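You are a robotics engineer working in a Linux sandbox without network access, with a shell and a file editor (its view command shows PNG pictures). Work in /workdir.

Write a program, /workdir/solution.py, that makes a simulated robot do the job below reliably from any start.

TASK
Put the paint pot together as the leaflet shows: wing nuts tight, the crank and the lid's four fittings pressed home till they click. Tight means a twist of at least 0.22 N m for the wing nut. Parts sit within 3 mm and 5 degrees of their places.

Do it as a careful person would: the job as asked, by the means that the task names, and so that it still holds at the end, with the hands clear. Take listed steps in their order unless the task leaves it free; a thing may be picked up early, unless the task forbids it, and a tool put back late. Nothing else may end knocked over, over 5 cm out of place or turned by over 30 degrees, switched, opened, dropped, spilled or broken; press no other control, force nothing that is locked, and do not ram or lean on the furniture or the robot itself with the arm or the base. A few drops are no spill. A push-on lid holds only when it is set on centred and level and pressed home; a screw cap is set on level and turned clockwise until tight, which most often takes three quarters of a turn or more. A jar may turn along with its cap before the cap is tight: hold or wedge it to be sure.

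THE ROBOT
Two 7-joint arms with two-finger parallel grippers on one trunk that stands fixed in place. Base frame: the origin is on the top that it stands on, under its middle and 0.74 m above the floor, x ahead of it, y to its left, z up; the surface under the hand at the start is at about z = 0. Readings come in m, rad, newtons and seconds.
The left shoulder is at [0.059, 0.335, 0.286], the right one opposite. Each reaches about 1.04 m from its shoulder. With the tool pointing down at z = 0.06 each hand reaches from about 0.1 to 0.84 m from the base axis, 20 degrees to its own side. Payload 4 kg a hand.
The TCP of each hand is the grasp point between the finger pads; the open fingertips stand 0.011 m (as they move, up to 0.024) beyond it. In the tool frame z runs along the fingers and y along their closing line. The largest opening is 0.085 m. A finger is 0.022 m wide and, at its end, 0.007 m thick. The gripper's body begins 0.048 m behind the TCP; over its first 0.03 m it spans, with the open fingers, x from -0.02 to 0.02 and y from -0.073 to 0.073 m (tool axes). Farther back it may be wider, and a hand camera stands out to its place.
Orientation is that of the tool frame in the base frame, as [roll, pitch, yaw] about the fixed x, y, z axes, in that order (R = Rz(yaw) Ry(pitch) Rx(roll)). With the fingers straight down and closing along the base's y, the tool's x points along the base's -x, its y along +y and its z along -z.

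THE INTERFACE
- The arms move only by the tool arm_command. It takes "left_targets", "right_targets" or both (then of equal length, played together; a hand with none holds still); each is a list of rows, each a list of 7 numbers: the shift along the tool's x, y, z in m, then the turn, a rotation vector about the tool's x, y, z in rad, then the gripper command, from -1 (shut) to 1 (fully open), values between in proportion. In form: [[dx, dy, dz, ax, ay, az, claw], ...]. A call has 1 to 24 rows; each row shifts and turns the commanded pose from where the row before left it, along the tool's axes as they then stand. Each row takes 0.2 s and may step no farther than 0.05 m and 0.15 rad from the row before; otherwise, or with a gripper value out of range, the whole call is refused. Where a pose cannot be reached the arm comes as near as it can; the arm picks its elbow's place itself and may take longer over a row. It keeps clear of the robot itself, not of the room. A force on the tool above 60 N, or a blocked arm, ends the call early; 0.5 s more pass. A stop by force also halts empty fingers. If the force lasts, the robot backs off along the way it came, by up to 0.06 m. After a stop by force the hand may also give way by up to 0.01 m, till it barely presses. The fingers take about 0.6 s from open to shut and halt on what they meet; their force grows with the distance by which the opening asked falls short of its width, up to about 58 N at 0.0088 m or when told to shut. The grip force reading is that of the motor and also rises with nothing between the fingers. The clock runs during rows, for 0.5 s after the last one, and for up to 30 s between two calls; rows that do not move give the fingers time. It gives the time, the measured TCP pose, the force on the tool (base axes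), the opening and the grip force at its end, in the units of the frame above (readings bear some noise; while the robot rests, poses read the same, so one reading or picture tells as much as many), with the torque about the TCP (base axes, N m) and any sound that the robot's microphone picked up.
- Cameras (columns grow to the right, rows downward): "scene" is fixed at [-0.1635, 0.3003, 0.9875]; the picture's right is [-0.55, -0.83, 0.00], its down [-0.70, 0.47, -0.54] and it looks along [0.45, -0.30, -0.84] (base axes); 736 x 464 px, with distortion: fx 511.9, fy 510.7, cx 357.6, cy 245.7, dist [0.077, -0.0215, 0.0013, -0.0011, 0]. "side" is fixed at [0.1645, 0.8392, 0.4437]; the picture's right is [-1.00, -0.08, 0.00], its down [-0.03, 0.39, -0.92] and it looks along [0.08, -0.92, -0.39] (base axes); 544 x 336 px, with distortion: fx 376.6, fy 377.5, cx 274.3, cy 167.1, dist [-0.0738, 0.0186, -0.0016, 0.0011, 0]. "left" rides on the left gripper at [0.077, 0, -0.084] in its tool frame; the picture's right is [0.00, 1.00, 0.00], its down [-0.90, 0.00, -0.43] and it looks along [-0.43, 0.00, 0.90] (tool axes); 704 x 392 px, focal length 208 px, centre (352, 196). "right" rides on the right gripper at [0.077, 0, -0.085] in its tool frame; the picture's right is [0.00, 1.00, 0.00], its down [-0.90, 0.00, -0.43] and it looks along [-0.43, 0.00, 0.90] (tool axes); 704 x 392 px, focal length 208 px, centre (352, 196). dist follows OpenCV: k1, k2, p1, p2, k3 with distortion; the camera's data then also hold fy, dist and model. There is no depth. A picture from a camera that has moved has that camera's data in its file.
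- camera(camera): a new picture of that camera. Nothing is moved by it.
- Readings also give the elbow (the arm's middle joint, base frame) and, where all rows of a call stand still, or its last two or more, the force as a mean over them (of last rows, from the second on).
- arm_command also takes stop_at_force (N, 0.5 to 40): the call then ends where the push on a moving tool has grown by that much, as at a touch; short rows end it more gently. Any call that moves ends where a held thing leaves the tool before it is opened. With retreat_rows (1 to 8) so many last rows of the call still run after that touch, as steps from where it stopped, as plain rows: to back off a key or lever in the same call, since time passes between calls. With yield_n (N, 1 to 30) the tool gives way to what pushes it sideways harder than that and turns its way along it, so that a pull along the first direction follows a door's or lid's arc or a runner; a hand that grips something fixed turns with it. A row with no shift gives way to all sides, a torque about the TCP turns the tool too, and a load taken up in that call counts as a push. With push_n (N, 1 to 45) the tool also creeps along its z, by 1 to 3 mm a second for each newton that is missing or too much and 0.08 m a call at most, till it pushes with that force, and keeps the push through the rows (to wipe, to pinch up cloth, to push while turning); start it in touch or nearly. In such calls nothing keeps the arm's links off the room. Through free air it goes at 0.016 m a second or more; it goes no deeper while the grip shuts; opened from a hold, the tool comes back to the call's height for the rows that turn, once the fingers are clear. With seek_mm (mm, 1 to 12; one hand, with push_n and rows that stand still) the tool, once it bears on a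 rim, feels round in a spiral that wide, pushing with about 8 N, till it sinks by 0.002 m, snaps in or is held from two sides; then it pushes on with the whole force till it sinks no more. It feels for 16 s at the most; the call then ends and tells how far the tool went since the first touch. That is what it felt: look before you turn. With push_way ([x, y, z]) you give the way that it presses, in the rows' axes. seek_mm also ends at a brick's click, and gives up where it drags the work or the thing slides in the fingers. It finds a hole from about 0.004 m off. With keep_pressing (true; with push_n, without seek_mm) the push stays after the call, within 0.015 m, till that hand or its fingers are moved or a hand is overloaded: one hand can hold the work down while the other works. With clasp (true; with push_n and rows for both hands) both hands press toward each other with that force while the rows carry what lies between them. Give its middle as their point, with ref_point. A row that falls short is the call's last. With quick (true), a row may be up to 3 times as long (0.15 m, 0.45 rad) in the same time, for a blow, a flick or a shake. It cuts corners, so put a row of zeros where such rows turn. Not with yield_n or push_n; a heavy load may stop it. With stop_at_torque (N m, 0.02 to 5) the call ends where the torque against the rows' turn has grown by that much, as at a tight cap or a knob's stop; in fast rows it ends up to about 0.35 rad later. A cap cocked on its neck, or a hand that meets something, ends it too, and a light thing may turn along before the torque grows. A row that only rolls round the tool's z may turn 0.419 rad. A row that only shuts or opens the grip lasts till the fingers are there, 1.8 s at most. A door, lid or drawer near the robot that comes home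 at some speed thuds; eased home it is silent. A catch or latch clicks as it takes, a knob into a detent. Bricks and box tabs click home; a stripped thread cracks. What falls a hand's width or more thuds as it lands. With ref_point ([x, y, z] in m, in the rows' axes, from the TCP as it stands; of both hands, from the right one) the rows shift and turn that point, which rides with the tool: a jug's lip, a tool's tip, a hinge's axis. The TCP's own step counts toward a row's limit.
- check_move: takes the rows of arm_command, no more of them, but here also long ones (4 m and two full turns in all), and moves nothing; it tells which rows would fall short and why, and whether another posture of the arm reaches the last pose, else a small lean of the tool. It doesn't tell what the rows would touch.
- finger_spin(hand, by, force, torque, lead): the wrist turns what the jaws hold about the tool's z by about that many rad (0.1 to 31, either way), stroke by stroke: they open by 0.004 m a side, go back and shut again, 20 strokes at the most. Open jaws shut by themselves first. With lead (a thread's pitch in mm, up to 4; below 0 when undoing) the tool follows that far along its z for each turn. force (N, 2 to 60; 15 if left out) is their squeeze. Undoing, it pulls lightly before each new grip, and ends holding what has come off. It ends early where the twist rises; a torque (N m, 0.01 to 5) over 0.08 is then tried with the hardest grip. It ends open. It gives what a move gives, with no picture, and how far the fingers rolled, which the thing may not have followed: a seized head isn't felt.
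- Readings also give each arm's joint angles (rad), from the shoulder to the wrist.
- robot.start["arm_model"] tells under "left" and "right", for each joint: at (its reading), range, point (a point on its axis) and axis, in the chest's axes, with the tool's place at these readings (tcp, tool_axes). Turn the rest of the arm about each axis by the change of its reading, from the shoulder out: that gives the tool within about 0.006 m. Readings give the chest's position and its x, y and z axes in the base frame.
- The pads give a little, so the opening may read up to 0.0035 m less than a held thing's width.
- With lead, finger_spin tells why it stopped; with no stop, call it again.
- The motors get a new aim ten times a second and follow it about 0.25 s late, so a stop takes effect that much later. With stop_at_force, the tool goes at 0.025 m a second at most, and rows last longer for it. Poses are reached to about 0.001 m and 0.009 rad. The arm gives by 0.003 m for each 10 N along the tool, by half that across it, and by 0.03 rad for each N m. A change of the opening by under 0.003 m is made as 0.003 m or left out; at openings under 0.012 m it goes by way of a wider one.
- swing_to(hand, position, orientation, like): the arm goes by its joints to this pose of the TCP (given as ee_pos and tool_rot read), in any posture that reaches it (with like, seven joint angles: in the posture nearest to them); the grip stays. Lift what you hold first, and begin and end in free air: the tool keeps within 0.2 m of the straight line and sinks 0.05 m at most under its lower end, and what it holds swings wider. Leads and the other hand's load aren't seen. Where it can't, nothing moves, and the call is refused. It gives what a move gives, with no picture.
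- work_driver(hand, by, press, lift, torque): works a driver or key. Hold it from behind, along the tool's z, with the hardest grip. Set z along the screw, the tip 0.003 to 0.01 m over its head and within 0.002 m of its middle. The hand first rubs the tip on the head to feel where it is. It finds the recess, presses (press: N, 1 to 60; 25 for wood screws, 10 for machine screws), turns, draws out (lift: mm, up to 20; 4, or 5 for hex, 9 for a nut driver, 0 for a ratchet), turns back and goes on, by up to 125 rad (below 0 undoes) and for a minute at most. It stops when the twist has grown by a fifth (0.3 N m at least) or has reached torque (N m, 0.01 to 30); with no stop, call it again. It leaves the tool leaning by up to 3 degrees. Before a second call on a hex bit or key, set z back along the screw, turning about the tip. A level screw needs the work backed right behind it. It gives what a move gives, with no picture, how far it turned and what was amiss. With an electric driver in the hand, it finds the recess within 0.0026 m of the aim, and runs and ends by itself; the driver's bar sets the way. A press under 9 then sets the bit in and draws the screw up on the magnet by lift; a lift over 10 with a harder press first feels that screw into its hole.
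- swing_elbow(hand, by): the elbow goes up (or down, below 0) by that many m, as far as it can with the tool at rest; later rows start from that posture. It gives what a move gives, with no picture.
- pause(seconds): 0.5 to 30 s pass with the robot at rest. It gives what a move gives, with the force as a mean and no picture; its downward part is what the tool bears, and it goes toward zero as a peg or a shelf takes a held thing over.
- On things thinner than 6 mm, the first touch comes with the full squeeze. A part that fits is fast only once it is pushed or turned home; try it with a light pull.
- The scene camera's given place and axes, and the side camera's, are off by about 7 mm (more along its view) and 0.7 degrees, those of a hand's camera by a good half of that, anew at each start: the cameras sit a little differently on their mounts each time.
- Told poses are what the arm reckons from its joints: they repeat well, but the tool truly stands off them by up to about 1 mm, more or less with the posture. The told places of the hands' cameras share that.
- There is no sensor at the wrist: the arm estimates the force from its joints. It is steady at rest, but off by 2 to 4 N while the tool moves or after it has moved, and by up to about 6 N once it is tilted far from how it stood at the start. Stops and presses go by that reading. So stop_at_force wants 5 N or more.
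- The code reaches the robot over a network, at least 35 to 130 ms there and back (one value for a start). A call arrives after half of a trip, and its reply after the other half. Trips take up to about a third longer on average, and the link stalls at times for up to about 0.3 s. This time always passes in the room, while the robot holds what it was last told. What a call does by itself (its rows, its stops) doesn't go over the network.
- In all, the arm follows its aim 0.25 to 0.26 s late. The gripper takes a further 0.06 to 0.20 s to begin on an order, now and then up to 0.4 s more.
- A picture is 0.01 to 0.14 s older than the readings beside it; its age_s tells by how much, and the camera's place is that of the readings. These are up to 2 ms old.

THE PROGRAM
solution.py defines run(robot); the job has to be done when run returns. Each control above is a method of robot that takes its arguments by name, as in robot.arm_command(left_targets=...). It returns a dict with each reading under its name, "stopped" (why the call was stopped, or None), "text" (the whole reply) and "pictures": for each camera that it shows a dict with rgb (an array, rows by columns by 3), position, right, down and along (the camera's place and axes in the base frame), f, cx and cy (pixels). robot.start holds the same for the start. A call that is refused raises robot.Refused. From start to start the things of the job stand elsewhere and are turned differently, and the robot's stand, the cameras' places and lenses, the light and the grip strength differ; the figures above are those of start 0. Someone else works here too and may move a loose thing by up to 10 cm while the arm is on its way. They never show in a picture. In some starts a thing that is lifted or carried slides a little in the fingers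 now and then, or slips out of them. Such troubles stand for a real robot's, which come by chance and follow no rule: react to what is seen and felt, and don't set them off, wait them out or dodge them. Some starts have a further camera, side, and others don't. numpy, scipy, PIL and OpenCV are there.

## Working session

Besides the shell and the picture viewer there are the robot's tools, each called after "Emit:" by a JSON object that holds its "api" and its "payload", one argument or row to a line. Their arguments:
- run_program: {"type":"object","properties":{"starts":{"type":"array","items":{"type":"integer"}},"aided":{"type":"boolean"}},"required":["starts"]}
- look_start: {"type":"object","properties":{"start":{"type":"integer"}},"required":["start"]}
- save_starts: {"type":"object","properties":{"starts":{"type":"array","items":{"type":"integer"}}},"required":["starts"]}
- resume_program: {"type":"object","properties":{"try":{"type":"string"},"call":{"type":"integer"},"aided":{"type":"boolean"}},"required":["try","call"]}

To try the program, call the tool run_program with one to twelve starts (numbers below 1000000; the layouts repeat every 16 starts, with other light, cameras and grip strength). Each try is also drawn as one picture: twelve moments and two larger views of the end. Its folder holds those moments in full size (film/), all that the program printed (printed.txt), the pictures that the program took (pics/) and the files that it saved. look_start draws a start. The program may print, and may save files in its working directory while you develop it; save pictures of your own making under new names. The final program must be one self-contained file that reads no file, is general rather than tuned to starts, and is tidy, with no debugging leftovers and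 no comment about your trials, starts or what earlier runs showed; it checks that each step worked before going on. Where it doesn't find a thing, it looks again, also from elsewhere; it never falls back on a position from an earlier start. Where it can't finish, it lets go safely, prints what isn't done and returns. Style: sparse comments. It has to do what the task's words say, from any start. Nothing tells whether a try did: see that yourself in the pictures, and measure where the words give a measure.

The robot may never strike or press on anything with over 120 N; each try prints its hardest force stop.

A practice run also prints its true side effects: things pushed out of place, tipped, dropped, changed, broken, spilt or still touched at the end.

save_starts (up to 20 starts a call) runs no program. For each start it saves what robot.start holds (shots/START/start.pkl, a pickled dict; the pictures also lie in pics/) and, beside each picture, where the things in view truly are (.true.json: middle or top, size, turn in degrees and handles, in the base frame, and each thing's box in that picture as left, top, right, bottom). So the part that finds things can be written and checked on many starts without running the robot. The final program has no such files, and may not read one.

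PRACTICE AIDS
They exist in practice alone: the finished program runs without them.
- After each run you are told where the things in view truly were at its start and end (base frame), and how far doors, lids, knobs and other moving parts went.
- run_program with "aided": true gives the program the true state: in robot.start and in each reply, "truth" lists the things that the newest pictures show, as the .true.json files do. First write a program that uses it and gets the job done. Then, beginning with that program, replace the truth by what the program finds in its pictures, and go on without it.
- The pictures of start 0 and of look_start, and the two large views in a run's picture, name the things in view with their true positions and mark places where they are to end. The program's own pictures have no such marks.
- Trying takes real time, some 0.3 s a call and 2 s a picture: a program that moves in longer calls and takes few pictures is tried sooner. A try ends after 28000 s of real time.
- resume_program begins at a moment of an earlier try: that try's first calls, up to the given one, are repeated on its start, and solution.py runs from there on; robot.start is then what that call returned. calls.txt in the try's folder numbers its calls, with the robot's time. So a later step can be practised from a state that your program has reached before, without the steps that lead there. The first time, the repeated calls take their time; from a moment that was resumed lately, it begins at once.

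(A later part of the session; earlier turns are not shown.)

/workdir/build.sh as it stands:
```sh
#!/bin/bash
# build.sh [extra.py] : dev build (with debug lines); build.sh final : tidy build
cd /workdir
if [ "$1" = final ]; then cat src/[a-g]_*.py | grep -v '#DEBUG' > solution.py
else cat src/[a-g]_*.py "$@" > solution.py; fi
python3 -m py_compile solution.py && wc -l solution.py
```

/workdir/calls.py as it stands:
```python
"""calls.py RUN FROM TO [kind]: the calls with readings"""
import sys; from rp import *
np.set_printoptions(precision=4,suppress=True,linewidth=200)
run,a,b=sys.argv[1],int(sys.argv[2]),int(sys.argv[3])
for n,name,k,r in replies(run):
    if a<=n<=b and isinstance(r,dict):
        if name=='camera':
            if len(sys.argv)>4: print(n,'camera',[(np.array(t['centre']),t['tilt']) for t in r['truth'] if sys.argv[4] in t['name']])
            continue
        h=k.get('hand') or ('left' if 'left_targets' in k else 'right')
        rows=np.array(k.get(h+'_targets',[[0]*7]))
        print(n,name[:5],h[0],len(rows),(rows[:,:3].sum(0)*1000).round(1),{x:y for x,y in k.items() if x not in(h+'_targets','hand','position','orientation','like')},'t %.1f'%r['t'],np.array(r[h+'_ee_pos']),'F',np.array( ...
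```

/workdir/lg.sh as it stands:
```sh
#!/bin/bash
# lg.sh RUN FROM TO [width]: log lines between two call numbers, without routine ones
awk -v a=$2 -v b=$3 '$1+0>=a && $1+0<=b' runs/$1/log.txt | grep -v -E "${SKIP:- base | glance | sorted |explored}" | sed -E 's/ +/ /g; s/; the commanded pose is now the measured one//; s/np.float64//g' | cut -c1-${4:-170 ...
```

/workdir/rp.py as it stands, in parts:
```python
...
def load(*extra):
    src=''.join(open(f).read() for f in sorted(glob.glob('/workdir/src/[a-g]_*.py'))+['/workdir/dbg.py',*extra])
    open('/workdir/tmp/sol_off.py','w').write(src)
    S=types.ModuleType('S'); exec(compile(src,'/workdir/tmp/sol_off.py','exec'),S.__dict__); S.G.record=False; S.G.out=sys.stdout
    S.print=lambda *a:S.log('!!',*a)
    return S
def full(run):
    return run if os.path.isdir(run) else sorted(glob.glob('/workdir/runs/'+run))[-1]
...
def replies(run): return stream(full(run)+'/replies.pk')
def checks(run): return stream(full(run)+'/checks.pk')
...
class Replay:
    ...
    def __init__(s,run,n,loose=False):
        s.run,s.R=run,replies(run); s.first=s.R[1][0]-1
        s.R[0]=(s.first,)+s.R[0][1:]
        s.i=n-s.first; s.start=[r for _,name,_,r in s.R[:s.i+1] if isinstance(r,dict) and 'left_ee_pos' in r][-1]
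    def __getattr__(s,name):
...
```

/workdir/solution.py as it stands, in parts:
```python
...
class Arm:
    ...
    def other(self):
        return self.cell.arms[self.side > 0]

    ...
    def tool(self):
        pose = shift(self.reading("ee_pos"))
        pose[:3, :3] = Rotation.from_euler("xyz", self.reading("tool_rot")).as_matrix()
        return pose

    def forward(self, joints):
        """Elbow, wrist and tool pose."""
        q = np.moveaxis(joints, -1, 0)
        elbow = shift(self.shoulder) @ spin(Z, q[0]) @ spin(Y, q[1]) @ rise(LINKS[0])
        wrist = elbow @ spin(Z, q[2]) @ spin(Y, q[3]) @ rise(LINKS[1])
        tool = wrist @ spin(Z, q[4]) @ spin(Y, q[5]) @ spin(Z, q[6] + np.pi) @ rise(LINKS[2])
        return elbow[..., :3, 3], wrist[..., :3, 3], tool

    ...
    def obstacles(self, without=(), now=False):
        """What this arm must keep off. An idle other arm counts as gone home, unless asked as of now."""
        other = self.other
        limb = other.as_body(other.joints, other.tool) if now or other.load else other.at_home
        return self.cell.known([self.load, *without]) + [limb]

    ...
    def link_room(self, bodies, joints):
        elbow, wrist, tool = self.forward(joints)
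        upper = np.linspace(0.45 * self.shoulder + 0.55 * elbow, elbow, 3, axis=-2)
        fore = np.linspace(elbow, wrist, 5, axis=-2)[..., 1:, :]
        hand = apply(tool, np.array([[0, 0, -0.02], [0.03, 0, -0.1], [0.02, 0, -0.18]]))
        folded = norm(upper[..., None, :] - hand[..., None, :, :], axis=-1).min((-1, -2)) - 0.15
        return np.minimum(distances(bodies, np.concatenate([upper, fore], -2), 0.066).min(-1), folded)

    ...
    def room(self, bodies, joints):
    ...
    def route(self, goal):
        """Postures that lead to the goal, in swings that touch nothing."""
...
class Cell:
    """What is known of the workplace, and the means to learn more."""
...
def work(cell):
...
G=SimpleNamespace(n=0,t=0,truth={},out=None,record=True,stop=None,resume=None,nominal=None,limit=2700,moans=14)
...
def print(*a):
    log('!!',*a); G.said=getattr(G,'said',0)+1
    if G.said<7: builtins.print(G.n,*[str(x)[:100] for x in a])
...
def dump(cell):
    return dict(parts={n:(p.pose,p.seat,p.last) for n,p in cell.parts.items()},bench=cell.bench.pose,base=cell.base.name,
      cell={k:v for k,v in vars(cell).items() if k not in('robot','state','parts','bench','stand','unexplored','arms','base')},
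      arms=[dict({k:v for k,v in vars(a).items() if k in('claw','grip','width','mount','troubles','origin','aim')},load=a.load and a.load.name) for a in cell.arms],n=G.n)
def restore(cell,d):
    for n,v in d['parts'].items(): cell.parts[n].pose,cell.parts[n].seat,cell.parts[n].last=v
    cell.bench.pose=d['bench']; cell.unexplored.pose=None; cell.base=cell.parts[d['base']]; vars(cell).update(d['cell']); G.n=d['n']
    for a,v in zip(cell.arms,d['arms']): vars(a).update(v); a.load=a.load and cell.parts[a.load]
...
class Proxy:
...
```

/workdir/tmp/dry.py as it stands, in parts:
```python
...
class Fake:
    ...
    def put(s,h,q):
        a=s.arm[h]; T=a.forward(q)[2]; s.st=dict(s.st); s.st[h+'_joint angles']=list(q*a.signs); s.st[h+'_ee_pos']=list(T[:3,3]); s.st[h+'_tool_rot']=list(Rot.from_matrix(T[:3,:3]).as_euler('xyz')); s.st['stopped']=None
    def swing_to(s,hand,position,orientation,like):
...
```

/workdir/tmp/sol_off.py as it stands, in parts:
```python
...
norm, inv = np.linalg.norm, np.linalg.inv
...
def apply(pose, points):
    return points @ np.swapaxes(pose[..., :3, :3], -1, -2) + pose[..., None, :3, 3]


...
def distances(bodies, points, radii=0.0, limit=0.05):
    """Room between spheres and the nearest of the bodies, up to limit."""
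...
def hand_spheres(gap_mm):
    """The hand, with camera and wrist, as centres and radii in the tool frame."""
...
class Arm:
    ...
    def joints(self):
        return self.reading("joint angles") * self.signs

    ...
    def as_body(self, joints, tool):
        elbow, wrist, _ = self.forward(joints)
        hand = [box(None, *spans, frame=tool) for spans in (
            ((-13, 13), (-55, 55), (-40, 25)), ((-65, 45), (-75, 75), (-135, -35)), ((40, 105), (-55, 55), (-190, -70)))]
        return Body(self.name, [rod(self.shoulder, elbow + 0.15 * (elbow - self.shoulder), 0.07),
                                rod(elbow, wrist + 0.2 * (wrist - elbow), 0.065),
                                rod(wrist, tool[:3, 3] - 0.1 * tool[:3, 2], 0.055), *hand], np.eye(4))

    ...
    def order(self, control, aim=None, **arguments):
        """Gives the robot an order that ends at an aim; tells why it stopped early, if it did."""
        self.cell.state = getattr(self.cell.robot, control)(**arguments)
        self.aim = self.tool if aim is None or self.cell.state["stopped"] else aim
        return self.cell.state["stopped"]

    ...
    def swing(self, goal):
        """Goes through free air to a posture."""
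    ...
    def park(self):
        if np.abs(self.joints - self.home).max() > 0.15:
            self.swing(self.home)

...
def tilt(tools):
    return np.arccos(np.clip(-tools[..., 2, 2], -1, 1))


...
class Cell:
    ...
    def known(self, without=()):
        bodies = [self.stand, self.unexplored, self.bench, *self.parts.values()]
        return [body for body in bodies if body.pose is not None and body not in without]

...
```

View /workdir/tmp/v.png

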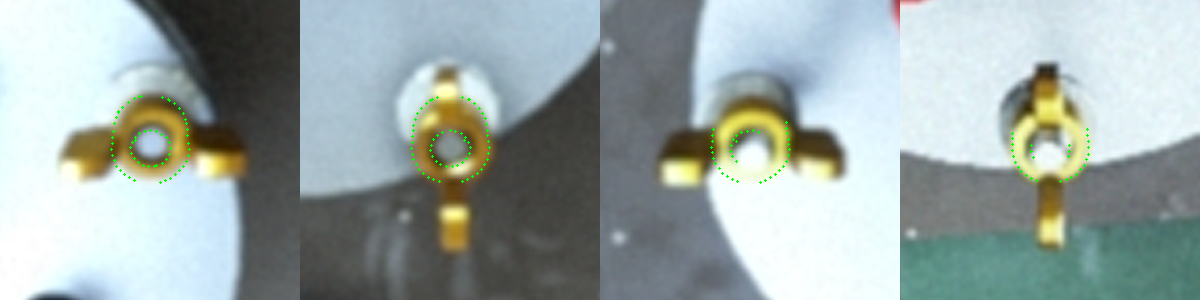

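```bash
cd /workdir && for s in 0 1 2 3 4; do echo "--- $s"; SKIP="sorted|explored| base |stroke|hover|CHECK|turn nut|wings nut|lowered|confirm|holds|glance|touch dz|gripped|pressed|press touch|sits|ends" ./lg.sh 026_start$s 0 2000 200 | awk '{k=$4" "$5" "$6; if ($4=="held" && k==last) next; last=k; print}' | sed -E 's/\[\[.*\]\] //; s/^ ?([0-9]+) [0-9]+ [0-9]+/\1/' | cut -c1-130; done
```

```text
--- 0
26 bench [ 0.37 -0.1449 0. ] 0.45
57 turn studs 119 max 0.44 median 0.14
64 pick liner right cost 1.9 tilts [0. 0.] open 20 touch False
82 held liner [ 0.371 -0.146 0.19 ] 0.68 slid [ 0.1 -1.4 -0.4 -0.3 0.1 0. ] err [-0.1 -0.1 0.6] tilt 0/0
102 pick stirrer right cost 2.1 tilts [0. 0.] open 24 touch False
119 held stirrer [ 0.369 -0.145 0.224] 0.58 slid [-0.2 0.3 0.3 0.4 -0.1 -0. ] err [-0.5 -0. -0.6] tilt 1/0
140 pick gasket right cost 2.5 tilts [0. 0.] open 28 touch False
157 held gasket [ 0.365 -0.146 0.205] 0.54 slid [ 3.3 3.7 -0.4 1.5 -0.2 -3.9] err [ 1.2 -0.2 -0.9] tilt 2/0
181 pick lid left cost 1.4 tilts [0. 0.] open 46 touch False
199 held lid [ 0.371 -0.145 0.226] 0.73 slid [ 0.2 -0.8 -0. -0.1 -0. -0.2] err [ 0.6 -0.8 0. ] tilt 0/0
227 pick washer 1 left cost 2.2 tilts [15. 15.] open 38 touch False
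243 held washer 1 [ 0.293 -0.147 0.176] 0.69 slid [-1. 0. 0.4 -0. 0. -0. ] err [ 0.2 -0.6 -0.2] tilt 0/1
264 pick washer 2 left cost 1.7 tilts [0. 0.] open 38 touch False
280 held washer 2 [ 0.414 -0.084 0.175] 0.71 slid [-0.1 -0.9 -0.4 0. 0. -0. ] err [ 0.2 -1.1 0.2] tilt 0/0
301 pick washer 3 left cost 1.9 tilts [15. 15.] open 38 touch False
317 held washer 3 [ 0.413 -0.209 0.175] 0.71 slid [-1.4 1.5 -0.4 -0.1 -0. -0. ] err [-0.3 -1.4 -0.1] tilt 0/0
338 detour [ 6. 7.1 6.9 6.1 4.5 4.6 4.4 50. 6.2 4.2 4.3 5.4]
338 pick nut 1 right cost 6.7 tilts [15. 4.] open 38 touch True
361 pick nut 1 right cost 4.7 tilts [17. 75.] open 53 touch True
380 held nut 1 [ 0.294 -0.146 0.183] 0.75 slid [-0.1 -0.9 -1.4 -0. -0.1 0.1] err [ 0.2 -0.4 -0.2] tilt 0/2
408 !! the fingers didn't get round nut 1
480 pick nut 2 left cost 4.0 tilts [15. 75.] open 53 touch False
499 held nut 2 [ 0.413 -0.082 0.183] 0.64 slid [-0.3 -1.3 -1.4 -6.2 -1.4 -2.1] err [-0.4 0.2 0.2] tilt 6/1
586 detour [ 6.1 7.2 6.9 6.1 4.7 4.8 4.5 50. 6.5 4.1 4.4 5.6]
586 detour [ 4.8 4.8 5. 5.9 50. 6.1 4.8 6.1 5.4 5.3 4.5 5.4]
586 pick nut 3 left cost 6.1 tilts [31. 60.] open 53 touch True
597 REFUSED it found no way there; nothing moved
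599 REFUSED it found no way there; nothing moved
601 REFUSED it found no way there; nothing moved
602 !! nut 3: no free way for the left arm
604 REFUSED it found no way there; nothing moved
615 held nut 3 [ 0.414 -0.209 0.187] 0.59 slid [-0.1 -0.6 1.6 -0. -0. -0. ] err [-0.4 -0.5 0.7] tilt 0/3
700 !! the fingers didn't get round nut 1
715 !! the fingers didn't get round nut 1
730 !! the fingers didn't get round nut 1
730 !! Gave up: the fingers didn't get round nut 1. Not done: tightening the wing nuts, tube, coupler, valve, gauge, crank.
--- 1
26 bench [ 0.3681 -0.1459 0. ] 0.5
57 turn studs 2 max 0.43 median 0.16
64 pick liner right cost 1.6 tilts [0. 0.] open 20 touch False
80 held liner [ 0.369 -0.146 0.192] 0.66 slid [-0.9 -1.2 0.5 -0.3 -0. 0. ] err [ 0.1 -0.3 0.6] tilt 0/0
101 pick stirrer right cost 1.1 tilts [0. 0.] open 24 touch False
111 >> swing_to ['heard: thud'] stopped (right hand): the held thing left the tool
112 !! stirrer: the stirrer slipped out of the fingers
128 pick stirrer right cost 0.8 tilts [0. 0.] open 24 touch False
145 held stirrer [ 0.369 -0.144 0.226] 0.64 slid [ 0.2 1.1 1.4 0.2 -0.1 -0. ] err [-0.7 0. 0.8] tilt 0/0
165 pick gasket right cost 2.4 tilts [0. 1.] open 28 touch False
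181 held gasket [ 0.369 -0.146 0.205] 0.56 slid [-0.8 -0.9 -0.9 -0. 0.1 0. ] err [-0.3 -0.7 0.4] tilt 0/1
200 pick lid left cost 0.7 tilts [0. 0.] open 46 touch False
217 held lid [ 0.369 -0.145 0.226] 0.74 slid [-0.2 0.1 0.2 0. 0.1 -0.1] err [-0.1 0.3 0.5] tilt 0/0
247 >> arm_command [] stopped in row 10 (left hand): it sank and bears again, or is held from two sides
247 seek t: 448.8
263 pick washer 1 left cost 1.7 tilts [0. 0.] open 38 touch False
281 held washer 1 [ 0.293 -0.145 0.176] 0.64 slid [-0.5 0.5 0.5 0. -0. 0. ] err [-0.9 0.5 0.1] tilt 0/0
303 pick washer 2 left cost 2.3 tilts [15. 15.] open 38 touch False
320 held washer 2 [ 0.414 -0.084 0.177] 0.66 slid [-0.2 -0.3 1.1 0. 0. -0. ] err [-0.8 -1. 1.4] tilt 0/0
339 pick washer 3 left cost 2.2 tilts [15. 15.] open 38 touch False
358 held washer 3 [ 0.412 -0.207 0.177] 0.71 slid [ 0.2 0.5 0.4 -0. -0.1 0. ] err [-1. -0.1 0.6] tilt 0/1
373 !! no free way for the right arm
383 pick nut 1 right cost 4.9 tilts [30. 60.] open 53 touch False
402 held nut 1 [ 0.293 -0.144 0.184] 0.75 slid [-0.3 0.1 -0.8 -0.1 0. -0. ] err [ 0.1 -0.3 0.5] tilt 0/1
490 detour [ 6. 7.1 6.3 6. 4.2 4.3 4.8 6.7 50. 4.1 4.3 5.5]
490 detour [ 4.4 4.9 5. 6. 50. 50. 4.4 6.3 5.3 4.4 4.3 4.5]
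490 pick nut 2 left cost 9.3 tilts [45. 45.] open 51 touch True
513 detour [50. 50. 5.1 5.5 5.4 5.5 50. 50. 50. 50. 5. 50. ]
513 pick nut 2 right cost 6.8 tilts [4. 4.] open 53 touch True
540 pick nut 2 right cost 5.2 tilts [41. 75.] open 53 touch True
560 held nut 2 [ 0.414 -0.083 0.184] 0.64 slid [ 0.1 -0.4 -1.2 -0. -0. 0. ] err [ 0.8 -0. -0.2] tilt 0/2
655 pick nut 3 left cost 5.0 tilts [31. 60.] open 53 touch True
673 held nut 3 [ 0.408 -0.209 0.185] 0.78 slid [-0.7 -1.6 0.3 -3.6 1.4 0.3] err [-0.8 0. 0.7] tilt 4/2
810 !! the fingers didn't get round nut 1
825 !! the fingers didn't get round nut 1
840 !! the fingers didn't get round nut 1
840 !! Gave up: the fingers didn't get round nut 1. Not done: tightening the wing nuts, tube, coupler, valve, gauge, crank.
--- 2
28 bench [ 0.3694 -0.0453 0. ] 0.53
63 turn studs 298 max 0.44 median 0.17
70 pick liner right cost 1.5 tilts [0. 0.] open 20 touch False
87 held liner [ 0.371 -0.044 0.191] 0.71 slid [ 1.2 -0.2 0. -0.1 -0.3 0. ] err [0.3 0.2 0.9] tilt 1/1
108 pick stirrer right cost 1.8 tilts [0. 0.] open 24 touch False
124 held stirrer [ 0.37 -0.044 0.225] 0.69 slid [ 0. 1.1 1.4 0.4 -0.1 -0. ] err [0.3 0.2 1.5] tilt 0/0
144 pick gasket right cost 3.1 tilts [0. 0.] open 28 touch False
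153 >> swing_to [] stopped (right hand): the held thing left the tool
154 !! gasket: the gasket slipped out of the fingers
171 pick gasket right cost 2.0 tilts [5. 0.] open 28 touch True
188 held gasket [ 0.374 -0.037 0.206] 0.66 slid [ 4.4 5.5 1.1 -1.8 0.3 3.7] err [-0.2 0.8 0.5] tilt 2/2
207 pick lid left cost 1.3 tilts [0. 0.] open 46 touch False
224 held lid [ 0.37 -0.045 0.227] 0.75 slid [-0.4 -0.9 1. -0.1 0.1 -0.4] err [-0.1 -0.2 0.1] tilt 0/0
251 pick lid right cost 0.8 tilts [0. 0.] open 46 touch False
267 held lid [ 0.371 -0.045 0.229] 0.79 slid [ 0.1 0.3 -0.8 0.2 -0. -0.2] err [ 0.7 -0.1 -0.2] tilt 0/0
297 pick washer 1 right cost 1.7 tilts [0. 0.] open 38 touch False
314 held washer 1 [ 0.293 -0.045 0.175] 0.81 slid [-0.8 -0.3 -0.6 -0. -0. 0. ] err [-0.8 0.7 -0.2] tilt 0/0
336 pick washer 2 right cost 1.8 tilts [0. 0.] open 38 touch False
352 held washer 2 [0.414 0.018 0.175] 0.6 slid [ 0.1 0.2 -0.4 0. 0. 0. ] err [-0.3 0.8 -0.1] tilt 0/1
372 pick washer 3 right cost 2.1 tilts [15. 15.] open 38 touch False
390 held washer 3 [ 0.414 -0.107 0.175] 0.79 slid [-0. -0.4 -0.3 0. -0. -0. ] err [ 0.2 0.1 -0.3] tilt 0/0
414 pick nut 1 left cost 4.1 tilts [15. 75.] open 53 touch False
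434 held nut 1 [ 0.295 -0.044 0.183] 0.83 slid [ 0. 1.3 -0.7 -0. 0.1 -0. ] err [-0.2 1. 0.4] tilt 0/1
512 pick nut 2 right cost 5.2 tilts [17. 75.] open 53 touch True
523 REFUSED it found no way there; nothing moved
525 REFUSED it found no way there; nothing moved
535 held nut 2 [0.414 0.017 0.184] 0.78 slid [-0. -1. -0.7 -0. -0.1 0.1] err [ 0.5 -0.5 0.1] tilt 0/0
625 pick nut 3 right cost 4.6 tilts [46. 45.] open 53 touch True
643 held nut 3 [ 0.415 -0.107 0.184] 0.76 slid [-0.1 -0.1 -0.3 -0.1 0. -0. ] err [-0.2 0.2 -0.1] tilt 0/2
739 !! the fingers didn't get round nut 2
754 !! the fingers didn't get round nut 2
785 >> finger_spin [] the twist at the wrist rose to the torque asked for
796 >> finger_spin [] the twist at the wrist rose to the torque asked for
807 >> finger_spin [] the twist at the wrist rose to the torque asked for
815 pick tube right cost 0.9 tilts [0. 0.] open 34 touch False
831 held tube [ 0.368 -0. 0.224] 0.72 slid [ 0.8 -0.3 0.8 -0.2 0.1 0. ] err [0.2 0.9 0.3] tilt 1/1
853 >> arm_command ['heard: snap'] 
862 detour [50. 50. 3.4 3.3 4.1 2.8 50. 50. 50. 50. 3.2 50. ]
862 pick coupler right cost 4.5 tilts [2. 0.] open 34 touch False
885 pick coupler right cost 3.4 tilts [60. 30.] open 34 touch False
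904 held coupler [ 0.347 -0.085 0.186] 0.73 slid [ 1.1 -0.2 0.4 -0. -0. -0. ] err [-0.7 0.2 0.6] tilt 0/0
932 >> arm_command ['heard: snap'] 
942 pick valve right cost 4.3 tilts [56. 30.] open 33 touch False
946 !! valve: no free way for the right arm
954 pick valve right cost 3.8 tilts [56. 30.] open 33 touch False
958 !! valve: no free way for the right arm
966 pick valve right cost 3.7 tilts [56. 30.] open 33 touch False
970 !! valve: no free way for the right arm
978 pick valve right cost 4.0 tilts [56. 30.] open 33 touch True
982 !! valve: no free way for the right arm
990 pick valve right cost 3.8 tilts [56. 30.] open 33 touch False
994 !! valve: no free way for the right arm
1002 pick valve right cost 3.9 tilts [56. 30.] open 33 touch True
1006 !! valve: no free way for the right arm
1014 pick valve right cost 4.3 tilts [56. 30.] open 33 touch False
1018 !! valve: no free way for the right arm
1026 pick valve right cost 3.8 tilts [56. 30.] open 33 touch True
1030 !! valve: no free way for the right arm
1038 pick valve right cost 4.1 tilts [56. 30.] open 33 touch False
1042 !! valve: no free way for the right arm
1050 pick valve right cost 4.4 tilts [56. 30.] open 33 touch True
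1054 !! valve: no free way for the right arm
1054 !! Gave up: the valve isn't in its place. Not done: valve, gauge, crank.
--- 3
26 bench [ 0.3194 -0.1476 0. ] 0.5
57 turn studs 0 max 0.41 median 0.16
64 pick liner right cost 1.5 tilts [0. 1.] open 20 touch False
82 held liner [ 0.322 -0.144 0.192] 0.55 slid [ 0.7 1.5 0.9 0.2 -0.3 -0. ] err [0.5 1. 1.3] tilt 1/1
106 pick stirrer right cost 1.7 tilts [0. 0.] open 24 touch False
122 held stirrer [ 0.319 -0.144 0.228] 0.58 slid [-0.3 -0.6 2.4 -0.2 -0.2 -0. ] err [-0.5 0.5 2.8] tilt 0/0
143 pick gasket right cost 3.1 tilts [0. 0.] open 28 touch False
157 !! no free way for the left arm
157 !! gasket: no view of the place
164 !! no free way for the left arm
164 !! gasket: no view of the place
171 !! no free way for the left arm
171 !! gasket: no view of the place
172 Traceback (most recent call last):
 File "solution.py", line 1736, in install
 deliver(cell, arm, place)
 ~~~~~~~^^^^^^^^^^^^^^^^^^
 File "solution.py", line 1682, in deliver
 part, seat = arm.load, approach(cell, arm, place)
 ~~~~~~~~^^^^^^^^^^^^^^^^^^
 File "solution.py", line 1650, in approach
 ~~~~~~~~~~~^^^^^^^^^^^^^^^^^^^^^^^^^^^^^^^^^^^^^^^^^^^^^^^^^^^^^^^^^^^^^^^^^^^^^^^^^^^^^^^^^^^^^^^^^^^^^^^^^^^^^^
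 raise Setback("no view of the place")
<run_path>.Setback: no view of the place

During handling of the above exception, another exception occurred:

Traceback (most recent call last):
 File "solution.py", line 2023, in run
 try: globals().get('experiment',work)(cell)
 ~~~~~~~~~~~~~~~~~~~~~~~~~~~~~~~~^^^^^^
 File "solution.py", line 1943, in work
 action(place)
 ~~~~~~^^^^^^^
 File "solution.py", line 1921, in plain
 put_in(cell, place)
 ~~~~~~^^^^^^^^^^^^^
 File "solution.py", line 1896, in put_in
 install(cell, place)
 ~~~~~~~^^^^^^^^^^^^^
 File "solution.py", line 1744, in install
 recover(cell)
 ~~~~~~~^^^^^^
 File "solution.py", line 1756, in recover
 put_aside(cell, arm)
 ~~~~~~~~~^^^^^^^^^^^
 File "solution.py", line 1582, in put_aside
 for stop in [origin] * (part.reach > 0.055) + list(resting_places(cell, part)):
 ~~~~~~~~~^~~~~~~~~~~~~~~~~~~~~~
TypeError: can't multiply sequence by non-int of type 'numpy.bool'

--- 4
26 bench [ 0.372 -0.1465 0. ] 0.5
57 turn studs 111 max 0.37 median 0.16
64 pick liner right cost 1.7 tilts [0. 0.] open 20 touch False
80 held liner [ 0.37 -0.145 0.19 ] 0.65 slid [ 0.6 -0.4 -1. -0.3 -0.4 -0.3] err [-0. 0.1 0.5] tilt 1/1
99 pick stirrer right cost 1.7 tilts [0. 0.] open 24 touch False
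117 held stirrer [ 0.368 -0.144 0.226] 0.62 slid [-0.5 -1.9 2.1 -0.1 0.2 0. ] err [-0.8 -0.1 1.9] tilt 0/0
138 pick gasket right cost 2.4 tilts [0. 0.] open 28 touch False
154 held gasket [ 0.37 -0.144 0.205] 0.57 slid [ 0.8 0.3 -0.9 0.1 -0. -0. ] err [-0.1 -0.1 -0.5] tilt 0/0
175 pick lid left cost 0.6 tilts [0. 0.] open 46 touch False
193 held lid [ 0.37 -0.145 0.225] 0.69 slid [ 0.6 0.1 -0.3 0.1 0.1 -0.1] err [ 1.2 -0.5 0.3] tilt 0/0
221 >> arm_command [] stopped in row 10 (left hand): it sank and bears again, or is held from two sides
221 seek t: 416.2
238 pick washer 1 left cost 2.3 tilts [15. 15.] open 38 touch False
259 held washer 1 [ 0.294 -0.145 0.176] 0.64 slid [-0.2 -0. 0.5 0. -0. -0. ] err [-0.5 0.2 0.1] tilt 0/4
281 pick washer 2 right cost 2.0 tilts [0. 0.] open 38 touch False
297 held washer 2 [ 0.413 -0.083 0.176] 0.54 slid [ 0.3 0.2 -0.2 0. -0. 0. ] err [-0.2 0.1 0.6] tilt 1/1
318 pick washer 3 right cost 1.6 tilts [0. 0.] open 38 touch False
337 held washer 3 [ 0.412 -0.207 0.174] 0.46 slid [ 0.3 0.4 -0.2 -0. 0. -0. ] err [ 0.4 -0.5 0.4] tilt 0/0
352 !! no free way for the left arm
361 pick nut 1 left cost 4.6 tilts [45. 45.] open 53 touch True
379 held nut 1 [ 0.293 -0.144 0.185] 0.76 slid [-0.1 0.1 0.9 0. 0. -0.1] err [0.7 0.4 0.1] tilt 0/0
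457 !! nut 2: no grasp reaches the nut 2
463 !! nut 2: no grasp reaches the nut 2
469 !! nut 2: no grasp reaches the nut 2
475 !! nut 2: no grasp reaches the nut 2
481 !! nut 2: no grasp reaches the nut 2
487 !! nut 2: no grasp reaches the nut 2
493 !! nut 2: no grasp reaches the nut 2
499 !! nut 2: no grasp reaches the nut 2
505 !! nut 2: no grasp reaches the nut 2
511 !! nut 2: no grasp reaches the nut 2
511 !! Gave up: the nut 2 isn't in its place. Not done: nut 2, nut 3, tightening the wing nuts, tube, coupler, valve, gauge, crank
```

```bash
cd /workdir && cat >> rp.py <<'EOF'
def own(run):
    """the run's own program, silent"""
    import io
    S=types.ModuleType('S'); exec(compile(open(full(run)+'/solution.py').read(),full(run)+'/solution.py','exec'),S.__dict__); S.G.record=False; S.print=lambda *a:0
    S.G.out=io.StringIO(); S.G.stop=None; return S
class Hit(BaseException): pass
def catch(run,n,name,when=lambda *a:True,S=None):
    """replays a run from the checkpoint before call n till function `name` is called at call n; gives S, cell, args"""
    S=S or own(run); d=[d for t,d in checks(run) if d['n']<=n and (d['n']<n or t[-1]=='0')]; d=d[-1] if d else None
    S.G.n=0; cell=S.Cell(S.Proxy(Replay(run,d['n'] if d else 0)))
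    if d: restore_from=S.restore(cell,d)
    holder,attr=(getattr(S,name.split('.')[0]),name.split('.')[1]) if '.' in name else (S,name)
    old=getattr(holder,attr); got=[]
    def hook(*a,**k):
        if S.G.n>=n and when(*a): got.append((a,k)); raise Hit
        return old(*a,**k)
    setattr(holder,attr,hook)
    tag=[t for t,x in checks(run) if d and x['n']==d['n']]
    try: S.work(cell)
    except Hit: pass
    finally: setattr(holder,attr,old)
    return S,cell,got[0][0]
def port(S0,cell0):
    """the same state in a cell of the present source"""
    S=load(); cell=S.Cell(types.SimpleNamespace(start=cell0.state)); S.restore(cell,S0.dump(cell0)); S.G.truth=S0.G.truth; return S,cell
EOF
cat > tmp/t.py <<'EOF'
import sys; sys.path.insert(0,'/workdir')
from rp import *
np.set_printoptions(precision=3,suppress=True,linewidth=200)
for run,n in [('026_start3',154),('026_start2',943),('026_start1',370),('026_start4',349)]:
    try: S,cell,(arm,goal)=catch(run,n,'Arm.route')
    except End as e: print(run,e); continue
    b=arm.obstacles(now=True)
    print(run,S.G.n,arm.name,'start',arm.joints,'goal',goal,arm.tool[:3,3],arm.forward(goal)[2][:3,3])
    print('  ends',arm.room(b,np.array([arm.joints,goal])),'route',arm.route(goal) is not None, 'other',arm.other.tool[:3,3],arm.other.joints)
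    J=np.linspace(arm.joints,goal,12); print('  direct',arm.room(b,J),'links',arm.link_room(b,J))
    print('  z',arm.forward(J)[2][:,2,3],{x.name:round(arm.room([x],J).min(),3) for x in b if arm.room([x],J).min()<0.02})
EOF
python3 tmp/t.py; python3 calls.py 026_start3 152 157;  python3 calls.py 026_start2 942 946
```

```text
026_start3 154 left start [ 0.093  0.03   0.005  1.754 -0.002  1.354  1.67 ] goal [-2.5848  1.3087  1.3287  1.6003  0.0092  1.0046 -1.6463] [0.3796 0.3595 0.3303] [ 0.159  -0.1493  0.2166]
  ends [0.05   0.0407] route False other [ 0.3047 -0.0856  0.2271] [0.777 0.19  0.002 1.922 0.002 1.038 0.518]
  direct [ 0.05    0.05    0.05    0.05    0.0459 -0.0233 -0.0704 -0.0899 -0.0634 -0.066  -0.0205  0.0407] links [ 0.05    0.05    0.05    0.05    0.05   -0.0233 -0.0662 -0.0817 -0.037  -0.066  -0.0205  0.0407]
  z [0.3306 0.2964 0.261  0.2269 0.1965 0.1719 0.1552 0.1478 0.1505 0.1634 0.1859 0.2166] {'stand': np.float64(-0.066), 'pot': np.float64(0.01), 'liner': np.float64(0.012), 'right': np.float64(-0.09)}
026_start2 943 right start [ 0.03   0.03  -0.133  1.756  0.003  1.354 -1.67 ] goal [ 1.3277  1.2088 -0.      0.829  -1.1757  0.8768  1.9255] [ 0.3803 -0.3602  0.3301] [0.468  0.403  0.1226]
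  ends [0.05   0.0113] route False other [0.3802 0.3603 0.3296] [ 0.108  0.035 -0.014  1.751  0.005  1.358  1.662]
  direct [ 0.05    0.05    0.05    0.05    0.05    0.05    0.05    0.0342  0.0155 -0.0422 -0.0285  0.0113] links [ 0.05    0.05    0.05    0.05    0.05    0.05    0.05    0.05    0.0155 -0.0422 -0.0285  0.0257]
  z [0.3301 0.3217 0.3125 0.3019 0.2895 0.2747 0.2572 0.2368 0.2131 0.1862 0.156  0.1226] {'left': np.float64(-0.042)}
026_start1 370 right start [-0.742  0.805  0.028  2.059  0.878  1.36  -2.423] goal [-0.0935  0.0341  0.      1.7517 -0.      1.3558 -1.6643] [ 0.3825 -0.2986  0.1652] [ 0.38 -0.36  0.33]
  ends [ 0.0343 -0.0023] route False other [ 0.4101 -0.2107  0.2069] [-0.853  0.817 -0.059  0.974 -0.206  1.265  1.272]
  direct [ 0.0343  0.0181  0.0039 -0.0072 -0.0119 -0.0143 -0.0154 -0.0151 -0.0138 -0.0112 -0.0074 -0.0023] links [0.05 0.05 0.05 0.05 0.05 0.05 0.05 0.05 0.05 0.05 0.05 0.05]
  z [0.1649 0.1717 0.1786 0.1861 0.1949 0.2054 0.2183 0.2339 0.2527 0.2749 0.3007 0.33  ] {'left': np.float64(-0.015)}
026_start4 349 left start [-1.484  0.897 -0.312  1.731 -1.644 -1.471  1.018] goal [ 0.0935  0.0341 -0.      1.7517  0.      1.3558  1.6643] [ 0.2935 -0.1768  0.1791] [0.38 0.36 0.33]
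  ends [0.0287 0.05  ] route False other [ 0.4092 -0.2073  0.2044] [ 0.335  0.264  0.003  1.909 -0.003  0.963  0.613]
  direct [ 0.0287  0.008  -0.0392 -0.0713 -0.0626 -0.0359  0.0027  0.05    0.05    0.05    0.05    0.05  ] links [0.0366 0.0395 0.05   0.05   0.05   0.05   0.05   0.05   0.05   0.05   0.05   0.05  ]
  z [0.1759 0.188  0.2135 0.2449 0.2746 0.2967 0.3086 0.3112 0.3086 0.3069 0.3124 0.33  ] {'right': np.float64(-0.071)}
152 swing r 1 [0 0 0] {} t 329.8 [ 0.3041 -0.0857  0.268 ] F [-1.6 -1.1  0.2] gap 0.0096 
153 swing r 1 [0 0 0] {} t 330.9 [ 0.3047 -0.0856  0.2271] F [ 0.2 -0.8 -0.4] gap 0.0096 
155 arm_c l 2 [  0.5   0.4 -40.3] {'stop_at_force': 12} t 334.4 [0.3796 0.3594 0.3707] F [-1.9  1.1  0.8] gap 0.0851 
156 arm_c l 2 [  0.1  -0.2 -40.4] {'stop_at_force': 12} t 337.2 [0.3796 0.3596 0.4109] F [-2.7  1.8  0.4] gap 0.0851 
157 arm_c l 2 [ -0.2  -0.2 -40.2] {'stop_at_force': 12} t 340.1 [0.3791 0.3595 0.4504] F [-1.1  2.   0.1] gap 0.0851 
943 swing l 1 [0 0 0] {} t 1799.2 [0.3802 0.3603 0.3296] F [ 0.3  0.6 -0.3] gap 0.0473 
944 arm_c r 2 [ -0.2   0.3 -40.1] {'stop_at_force': 12} t 1803.1 [ 0.3807 -0.3601  0.3703] F [ 0.7 -1.4 -1.4] gap 0.0 
945 arm_c r 2 [  0.1   0.5 -40.2] {'stop_at_force': 12} t 1806.5 [ 0.3804 -0.36    0.4102] F [ 0.  -0.7 -1.1] gap 0.0 
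946 arm_c r 2 [  0.1  -0.2 -39.9] {'stop_at_force': 12} t 1810.3 [ 0.3806 -0.36    0.4504] F [-0.9 -0.3 -1. ] gap 0.0 
```

```bash
cd /workdir && cat > tmp/t.py <<'EOF'
import sys; sys.path.insert(0,'/workdir')
from rp import *
np.set_printoptions(precision=2,suppress=True,linewidth=200)
S=load()
for run in sorted(glob.glob('runs/02[56]_*')):
    last=None; rows=[]
    for n,name,k,r in replies(run):
        if name=='swing_to':
            cell=S.Cell(types.SimpleNamespace(start=last)); arm=cell.arms[k['hand']=='right']
            goal=np.array(k['like'])*arm.signs; J=np.linspace(arm.joints,goal,30); tr=arm.forward(J)[2][:,:3,3]
            dev=np.linalg.norm(tr-np.linspace(tr[0],tr[-1],30),axis=1).max(); sink=min(tr[0,2],tr[-1,2])-tr[:,2].min()
            big=np.abs(goal-arm.joints).max()
            fold=arm.link_room([],J).min(); oth=arm.room([arm.other.as_body(arm.other.joints,arm.other.tool)],J).min(); st=arm.room([cell.stand],J).min()
            if isinstance(r,str): print(run[-7:],n,arm.name,'REF',arm.joints,goal,'dev %.2f sink %.3f fold %.3f other %.3f stand %.3f'%(dev,sink,fold,oth,st), 'q6max %.2f'%np.abs(J[:,5]).max())
            else:
                got=np.array(r[arm.name+'_joint angles'])*arm.signs
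                rows.append((dev,sink,fold,oth,st,np.abs(got-goal).max(),big))
        if isinstance(r,dict) and 'left_ee_pos' in r: last=r
    rows=np.array(rows); print(run[-7:],'ok max',rows.max(0).round(3),'min',rows.min(0).round(3))
EOF
python3 tmp/t.py
```

```text
_start0 ok max [0.156 0.029 0.05  0.05  0.05  0.346 5.058] min [0.    0.    0.05  0.014 0.023 0.002 0.012]
_start1 ok max [0.156 0.029 0.05  0.05  0.05  0.305 4.884] min [0.    0.    0.05  0.035 0.019 0.003 0.119]
_start2 ok max [0.164 0.032 0.05  0.05  0.05  0.281 4.732] min [ 0.     0.     0.05  -0.003  0.041  0.003  0.079]
_start3 ok max [0.145 0.01  0.05  0.05  0.05  0.206 4.786] min [0.    0.    0.05  0.041 0.044 0.005 0.047]
_start0 597 left REF [-1.585  0.801  0.648  1.581 -1.101  0.55   1.206] [-0.5269  0.773  -0.      0.9796 -1.0423  1.5596 -1.3672] dev 0.07 sink 0.000 fold 0.050 other 0.020 stand 0.050 q6max 1.56
_start0 599 left REF [-1.693  0.754  0.691  1.618 -1.04   0.541  1.096] [-0.5269  0.8343  0.      1.1222 -1.0534  1.4575 -1.1902] dev 0.07 sink 0.008 fold 0.050 other 0.033 stand 0.046 q6max 1.46
_start0 601 left REF [-1.71   0.654  0.712  1.737 -1.042  0.525  1.162] [-0.5269  0.8343  0.      1.1222 -1.0534  1.4575 -1.1902] dev 0.07 sink 0.008 fold 0.050 other 0.040 stand 0.050 q6max 1.46
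_start0 604 left REF [-1.791  0.553  0.81   1.745 -0.897  0.6    1.042] [-0.5269  0.8343  0.      1.1222 -1.0534  1.4575 -1.1902] dev 0.07 sink 0.023 fold 0.050 other 0.012 stand 0.050 q6max 1.46
_start0 ok max [0.155 0.034 0.05  0.05  0.05  0.269 5.058] min [0.    0.    0.05  0.01  0.021 0.002 0.086]
_start1 ok max [0.161 0.037 0.05  0.05  0.05  0.311 4.884] min [0.    0.    0.05  0.005 0.028 0.003 0.058]
_start2 523 right REF [ 1.361  0.782 -0.019  1.328 -0.283  0.888  1.592] [ 1.4535  0.6699 -0.      1.8036 -1.2366  1.4984 -0.6487] dev 0.06 sink 0.002 fold 0.050 other 0.024 stand 0.050 q6max 1.50
_start2 525 right REF [ 1.347  0.677 -0.023  1.47  -0.29   0.848  1.587] [ 1.4535  0.5314 -0.      1.7277 -1.2292  1.5697 -0.8511] dev 0.06 sink 0.000 fold 0.050 other 0.050 stand 0.050 q6max 1.57
_start2 ok max [0.164 0.031 0.05  0.05  0.05  0.248 4.732] min [0.    0.    0.05  0.01  0.026 0.002 0.009]
_start3 ok max [0.145 0.011 0.05  0.05  0.05  0.201 4.786] min [ 0.     0.     0.05   0.006 -0.005  0.005  0.009]
_start4 ok max [0.163 0.033 0.05  0.05  0.05  0.953 4.763] min [ 0.     0.     0.05   0.017 -0.006  0.004  0.007]
_start5 344 right REF [ 0.862  0.731  0.799  1.445 -0.384  1.972 -2.752] [ 1.2421  0.5635 -0.      1.8098 -0.3459  1.495  -0.3418] dev 0.02 sink 0.000 fold 0.050 other 0.050 stand 0.050 q6max 1.97
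_start5 346 right REF [ 0.913  0.654  0.703  1.381 -0.339  2.051 -2.838] [ 1.2421  0.5635 -0.      1.8098 -0.3459  1.495  -0.3418] dev 0.02 sink 0.000 fold 0.050 other 0.050 stand 0.050 q6max 2.05
_start5 445 right REF [ 1.304  0.827  0.047  1.241 -0.087  1.333 -0.257] [ 1.537   0.8157 -0.3591  1.5449 -0.7165  1.7212  2.3936] dev 0.05 sink 0.000 fold 0.050 other 0.028 stand 0.046 q6max 1.72
_start5 447 right REF [ 1.293  0.719  0.03   1.393 -0.079  1.288 -0.278] [ 1.5563  0.6995 -0.3948  1.4723 -0.7763  1.8416  2.2472] dev 0.05 sink 0.000 fold 0.050 other 0.050 stand 0.050 q6max 1.84
_start5 449 right REF [ 1.267  0.614  0.035  1.52  -0.086  1.262 -0.291] [ 1.5563  0.6995 -0.3948  1.4723 -0.7763  1.8416  2.2472] dev 0.05 sink 0.000 fold 0.050 other 0.050 stand 0.050 q6max 1.84
_start5 461 right REF [-0.435  1.042  0.649  1.73   0.567  1.285 -2.396] [ 0.5155  0.2949  0.5217  2.0021  1.2555 -0.3138 -1.7683] dev 0.10 sink 0.017 fold 0.050 other 0.050 stand 0.050 q6max 1.28
_start5 465 right REF [ 0.824  0.639  0.049  1.656  0.99   0.38  -1.777] [ 1.6604  0.7912 -0.3701  1.7463  2.2931 -1.5957 -0.6987] dev 0.16 sink 0.000 fold 0.050 other 0.050 stand 0.048 q6max 1.60
_start5 467 right REF [ 0.744  0.553  0.077  1.742  0.986  0.41  -1.822] [ 1.6604  0.7912 -0.3701  1.7463  2.2931 -1.5957 -0.6987] dev 0.16 sink 0.006 fold 0.050 other 0.050 stand 0.048 q6max 1.60
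_start5 470 right REF [ 0.691  0.471  0.056  1.812  0.997  0.469 -1.871] [ 1.6604  0.7912 -0.3701  1.7463  2.2931 -1.5957 -0.6987] dev 0.17 sink 0.014 fold 0.050 other 0.050 stand 0.048 q6max 1.60
_start5 472 right REF [ 0.67   0.384  0.026  1.838  0.935  0.543 -1.82 ] [ 0.6659 -0.1716 -0.3958  1.7589  1.6524 -0.3548 -0.8728] dev 0.13 sink 0.000 fold 0.050 other 0.050 stand 0.050 q6max 0.54
_start5 ok max [0.161 0.037 0.05  0.05  0.05  0.294 4.662] min [0.    0.    0.05  0.011 0.021 0.003 0.081]
```

```bash
cd /workdir && cat > tmp/t.py <<'EOF'
import sys; sys.path.insert(0,'/workdir')
from rp import *
np.set_printoptions(precision=2,suppress=True,linewidth=200)
S=load()
for run in ['026_start0','026_start2','026_start5']:
    last=None; rows=[]; C=checks(run); after=0
    for n,name,k,r in replies(run):
        if name=='swing_to' and n>300:
            cell=S.Cell(types.SimpleNamespace(start=last)); d=[d for t,d in C if d['n']<n][-1]; S.restore(cell,d); arm=cell.arms[k['hand']=='right']; arm.load=None
            goal=np.array(k['like'])*arm.signs; J=np.linspace(arm.joints,goal,30); e,w,T=arm.forward(J)
            B=[b for b in cell.known() if b.name in('pot','lid','stirrer')]
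            c,rad=S.hand_spheres(round(arm.gap*1000))
            D=S.distances(B,S.apply(T,c),rad,0.1); i=np.unravel_index(D.argmin(),D.shape)
            Db=S.distances([cell.bench],S.apply(T,c),rad,0.1)
            if isinstance(r,str) or after: print(run[-7:],n,arm.name,'REF' if isinstance(r,str) else 'ok ',T[0,:3,3],T[-1,:3,3],'tilt',np.degrees(S.tilt(T[[0,-1]])).round(),'pot %.3f at %d'%(D.min(),i[0]),c[i[1]],'bench %.3f'%Db.min(),'wrist',w[-1],goal if after and not isinstance(r,str) else '')
            else: rows.append((D.min(),Db.min()))
            after=isinstance(r,str)
        if isinstance(r,dict) and 'left_ee_pos' in r: last=r
    print(np.sort(np.array(rows),0)[:8].T.round(3))
EOF
python3 tmp/t.py
```

```text
_start0 597 left REF [ 0.2846 -0.2996  0.1307] [ 0.4254 -0.1917  0.3763] tilt [31. 60.] pot 0.043 at 6 [-0.006  -0.05   -0.0432] bench 0.090 wrist [0.5812 0.0268 0.5304] 
_start0 599 left REF [ 0.2454 -0.2984  0.1507] [ 0.4254 -0.1917  0.2963] tilt [31. 60.] pot 0.029 at 11 [-0.006  -0.044  -0.0279] bench 0.099 wrist [0.5812 0.0268 0.4504] 
_start0 601 left REF [ 0.2454 -0.2585  0.1706] [ 0.4254 -0.1917  0.2963] tilt [31. 60.] pot 0.037 at 16 [ 0.006  -0.062  -0.0739] bench 0.100 wrist [0.5812 0.0268 0.4504] 
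_start0 604 left REF [ 0.2388 -0.2378  0.2203] [ 0.4254 -0.1917  0.2963] tilt [31. 60.] pot 0.050 at 17 [ 0.006  -0.056  -0.0586] bench 0.100 wrist [0.5812 0.0268 0.4504] 
_start0 606 left ok  [ 0.2341 -0.2168  0.2538] [ 0.2341 -0.2168  0.3538] tilt [31. 31.] pot 0.100 at 0 [-0.0072  0.0222  0.0191] bench 0.100 wrist [ 0.192  -0.0632  0.6191] [-2.01    0.4415  1.1488  1.5438 -0.6946  0.948   0.825 ]
[[0.025 0.025 0.026 0.027 0.03  0.032 0.032 0.032]
 [0.026 0.027 0.028 0.028 0.028 0.029 0.029 0.029]]
_start2 523 right REF [0.2638 0.2549 0.126 ] [0.3953 0.0236 0.2888] tilt [16. 75.] pot 0.029 at 17 [-0.011  -0.026   0.0231] bench 0.072 wrist [0.1134 0.1228 0.3691] 
_start2 525 right REF [0.2647 0.2145 0.1457] [0.3953 0.0236 0.3688] tilt [16. 75.] pot 0.066 at 14 [-0.011  -0.026   0.0231] bench 0.092 wrist [0.1134 0.1228 0.4491] 
_start2 527 right ok  [0.2655 0.1749 0.1661] [0.2655 0.1749 0.2661] tilt [16. 16.] pot 0.100 at 0 [-0.0072  0.0222  0.0191] bench 0.100 wrist [0.1848 0.1425 0.5632] [ 1.3126  0.4689  0.      1.4196 -0.2564  1.0938  1.4931]
[[0.02  0.022 0.024 0.024 0.024 0.025 0.025 0.026]
 [0.025 0.026 0.026 0.026 0.028 0.028 0.032 0.033]]
_start5 344 right REF [ 0.1867 -0.0488  0.2664] [ 0.24   -0.1265  0.1971] tilt [45. 45.] pot 0.036 at 29 [0.011  0.0185 0.0231] bench 0.100 wrist [0.2031 0.0895 0.4157] 
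_start5 346 right REF [ 0.187  -0.0499  0.3072] [ 0.24   -0.1265  0.1971] tilt [46. 45.] pot 0.036 at 29 [0.011  0.0185 0.0231] bench 0.100 wrist [0.2031 0.0895 0.4157] 
_start5 348 right ok  [ 0.1861 -0.0543  0.332 ] [ 0.24   -0.1265  0.1971] tilt [45. 45.] pot 0.036 at 29 [0.011  0.0185 0.0231] bench 0.100 wrist [0.2031 0.0895 0.4157] [ 1.2421  0.5635 -0.      1.8098 -0.3459  1.495  -0.3418]
_start5 445 right REF [0.198  0.1585 0.1223] [ 0.3533 -0.069   0.2858] tilt [15. 75.] pot 0.060 at 19 [-0.011  -0.018   0.0232] bench 0.068 wrist [0.1877 0.1799 0.3658] 
_start5 447 right REF [0.1981 0.1176 0.142 ] [ 0.3533 -0.069   0.3658] tilt [15. 75.] pot 0.086 at 11 [-0.011   0.0255  0.0232] bench 0.090 wrist [0.1877 0.1799 0.4458] 
_start5 449 right REF [0.1991 0.0785 0.1632] [ 0.3533 -0.069   0.3658] tilt [15. 75.] pot 0.079 at 9 [-0.011   0.0255  0.0232] bench 0.100 wrist [0.1877 0.1799 0.4458] 
_start5 452 right ok  [0.1991 0.0784 0.2126] [ 0.3729 -0.0983  0.3658] tilt [15. 75.] pot 0.092 at 12 [-0.011   0.0255  0.0232] bench 0.100 wrist [ 0.539  -0.3469  0.446 ] [-0.5305  0.7107  0.8139  1.6485  0.7015  1.5415 -2.109 ]
_start5 461 right REF [ 0.3763 -0.0991  0.1792] [0.4545 0.1268 0.3153] tilt [75. 55.] pot 0.018 at 1 [-0.011  -0.018   0.0232] bench 0.072 wrist [ 0.2691 -0.048   0.491 ] 
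_start5 463 right ok  [ 0.4162 -0.0986  0.1991] [ 0.4162 -0.0986  0.2991] tilt [75. 75.] pot 0.045 at 0 [-0.011  -0.0255  0.0232] bench 0.051 wrist [ 0.5823 -0.347   0.3798] [-0.4309  0.8673  0.7015  1.5478  0.6454  1.5179 -2.1735]
_start5 465 right REF [0.4136 0.236  0.1812] [ 0.3506 -0.0696  0.2858] tilt [41. 80.] pot 0.100 at 0 [-0.0072  0.0218  0.0192] bench 0.077 wrist [0.1301 0.1412 0.338 ] 
_start5 467 right REF [0.4135 0.1952 0.2018] [ 0.3506 -0.0696  0.2858] tilt [41. 80.] pot 0.100 at 0 [-0.0072  0.0218  0.0192] bench 0.073 wrist [0.1301 0.1412 0.338 ] 
_start5 470 right REF [0.4136 0.155  0.2211] [ 0.3506 -0.0696  0.2858] tilt [41. 80.] pot 0.100 at 0 [-0.0072  0.0218  0.0192] bench 0.072 wrist [0.1301 0.1412 0.338 ] 
_start5 472 right REF [0.4085 0.1279 0.2508] [ 0.6133 -0.3114  0.667 ] tilt [41. 85.] pot 0.100 at 0 [-0.0072  0.0218  0.0192] bench 0.072 wrist [ 0.3056 -0.2884  0.6914] 
_start5 474 right ok  [0.4087 0.1276 0.2915] [ 0.6002 -0.2602  0.3081] tilt [41. 60.] pot 0.100 at 0 [-0.0072  0.0218  0.0192] bench 0.058 wrist [ 0.3481 -0.1716  0.4644] [ 0.8868  0.2949 -0.4744  2.1104  1.4871 -0.5577 -1.1197]
[[0.022 0.023 0.024 0.024 0.025 0.026 0.026 0.026]
 [0.026 0.027 0.028 0.029 0.03  0.031 0.031 0.032]]
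```

```bash
cd /workdir && python3 - <<'EOF'
from rp import *
d=[d for t,d in checks('026_start5') if t.startswith('liner')][0]
open('tmp/opt.py','w').write('G.stop=None\nG.resume=%r\n'%base64.b64encode(pickle.dumps(d)).decode()+'''
def experiment(cell):
    def raw(arm,q):
        tool=arm.forward(q)[2]
        try:
            arm.order("swing_to",tool,hand=arm.name,position=tool[:3,3].tolist(),orientation=Rotation.from_matrix(tool[:3,:3]).as_euler("xyz").tolist(),like=(q*arm.signs).tolist())
            return 'ok %.2f'%np.abs(arm.joints-q).max()
        except cell.robot.Refused as e: return 'REF'
    for h,a,b in [(1,[1.267,0.614,0.035,1.52,-0.086,1.262,-0.291],[1.5563,0.6995,-0.3948,1.4723,-0.7763,1.8416,2.2472]),
                  (1,[1.347,0.677,-0.023,1.47,-0.29,0.848,1.587],[1.4535,0.5314,-0.,1.7277,-1.2292,1.5697,-0.8511]),
                  (1,[0.67,0.384,0.026,1.838,0.935,0.543,-1.82],[0.6659,-0.1716,-0.3958,1.7589,1.6524,-0.3548,-0.8728]),
                  (0,[-1.791,0.553,0.81,1.745,-0.897,0.6,1.042],[-0.5269,0.8343,0.,1.1222,-1.0534,1.4575,-1.1902])]:
        arm=cell.arms[h]; a,b=np.array(a),np.array(b)
        try:
            arm.other.park(); arm.swing(a)
            r=raw(arm,b); builtins.print('whole',r)
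            if r=='REF':
                builtins.print([(raw(arm,q),arm.joints.round(2).tolist()) for q in np.linspace(a,b,5)[1:]])
            arm.park()
        except Setback as e: builtins.print(e)
''')
EOF
./build.sh dbg.py tmp/opt.py
```

```text
2048 solution.py
```

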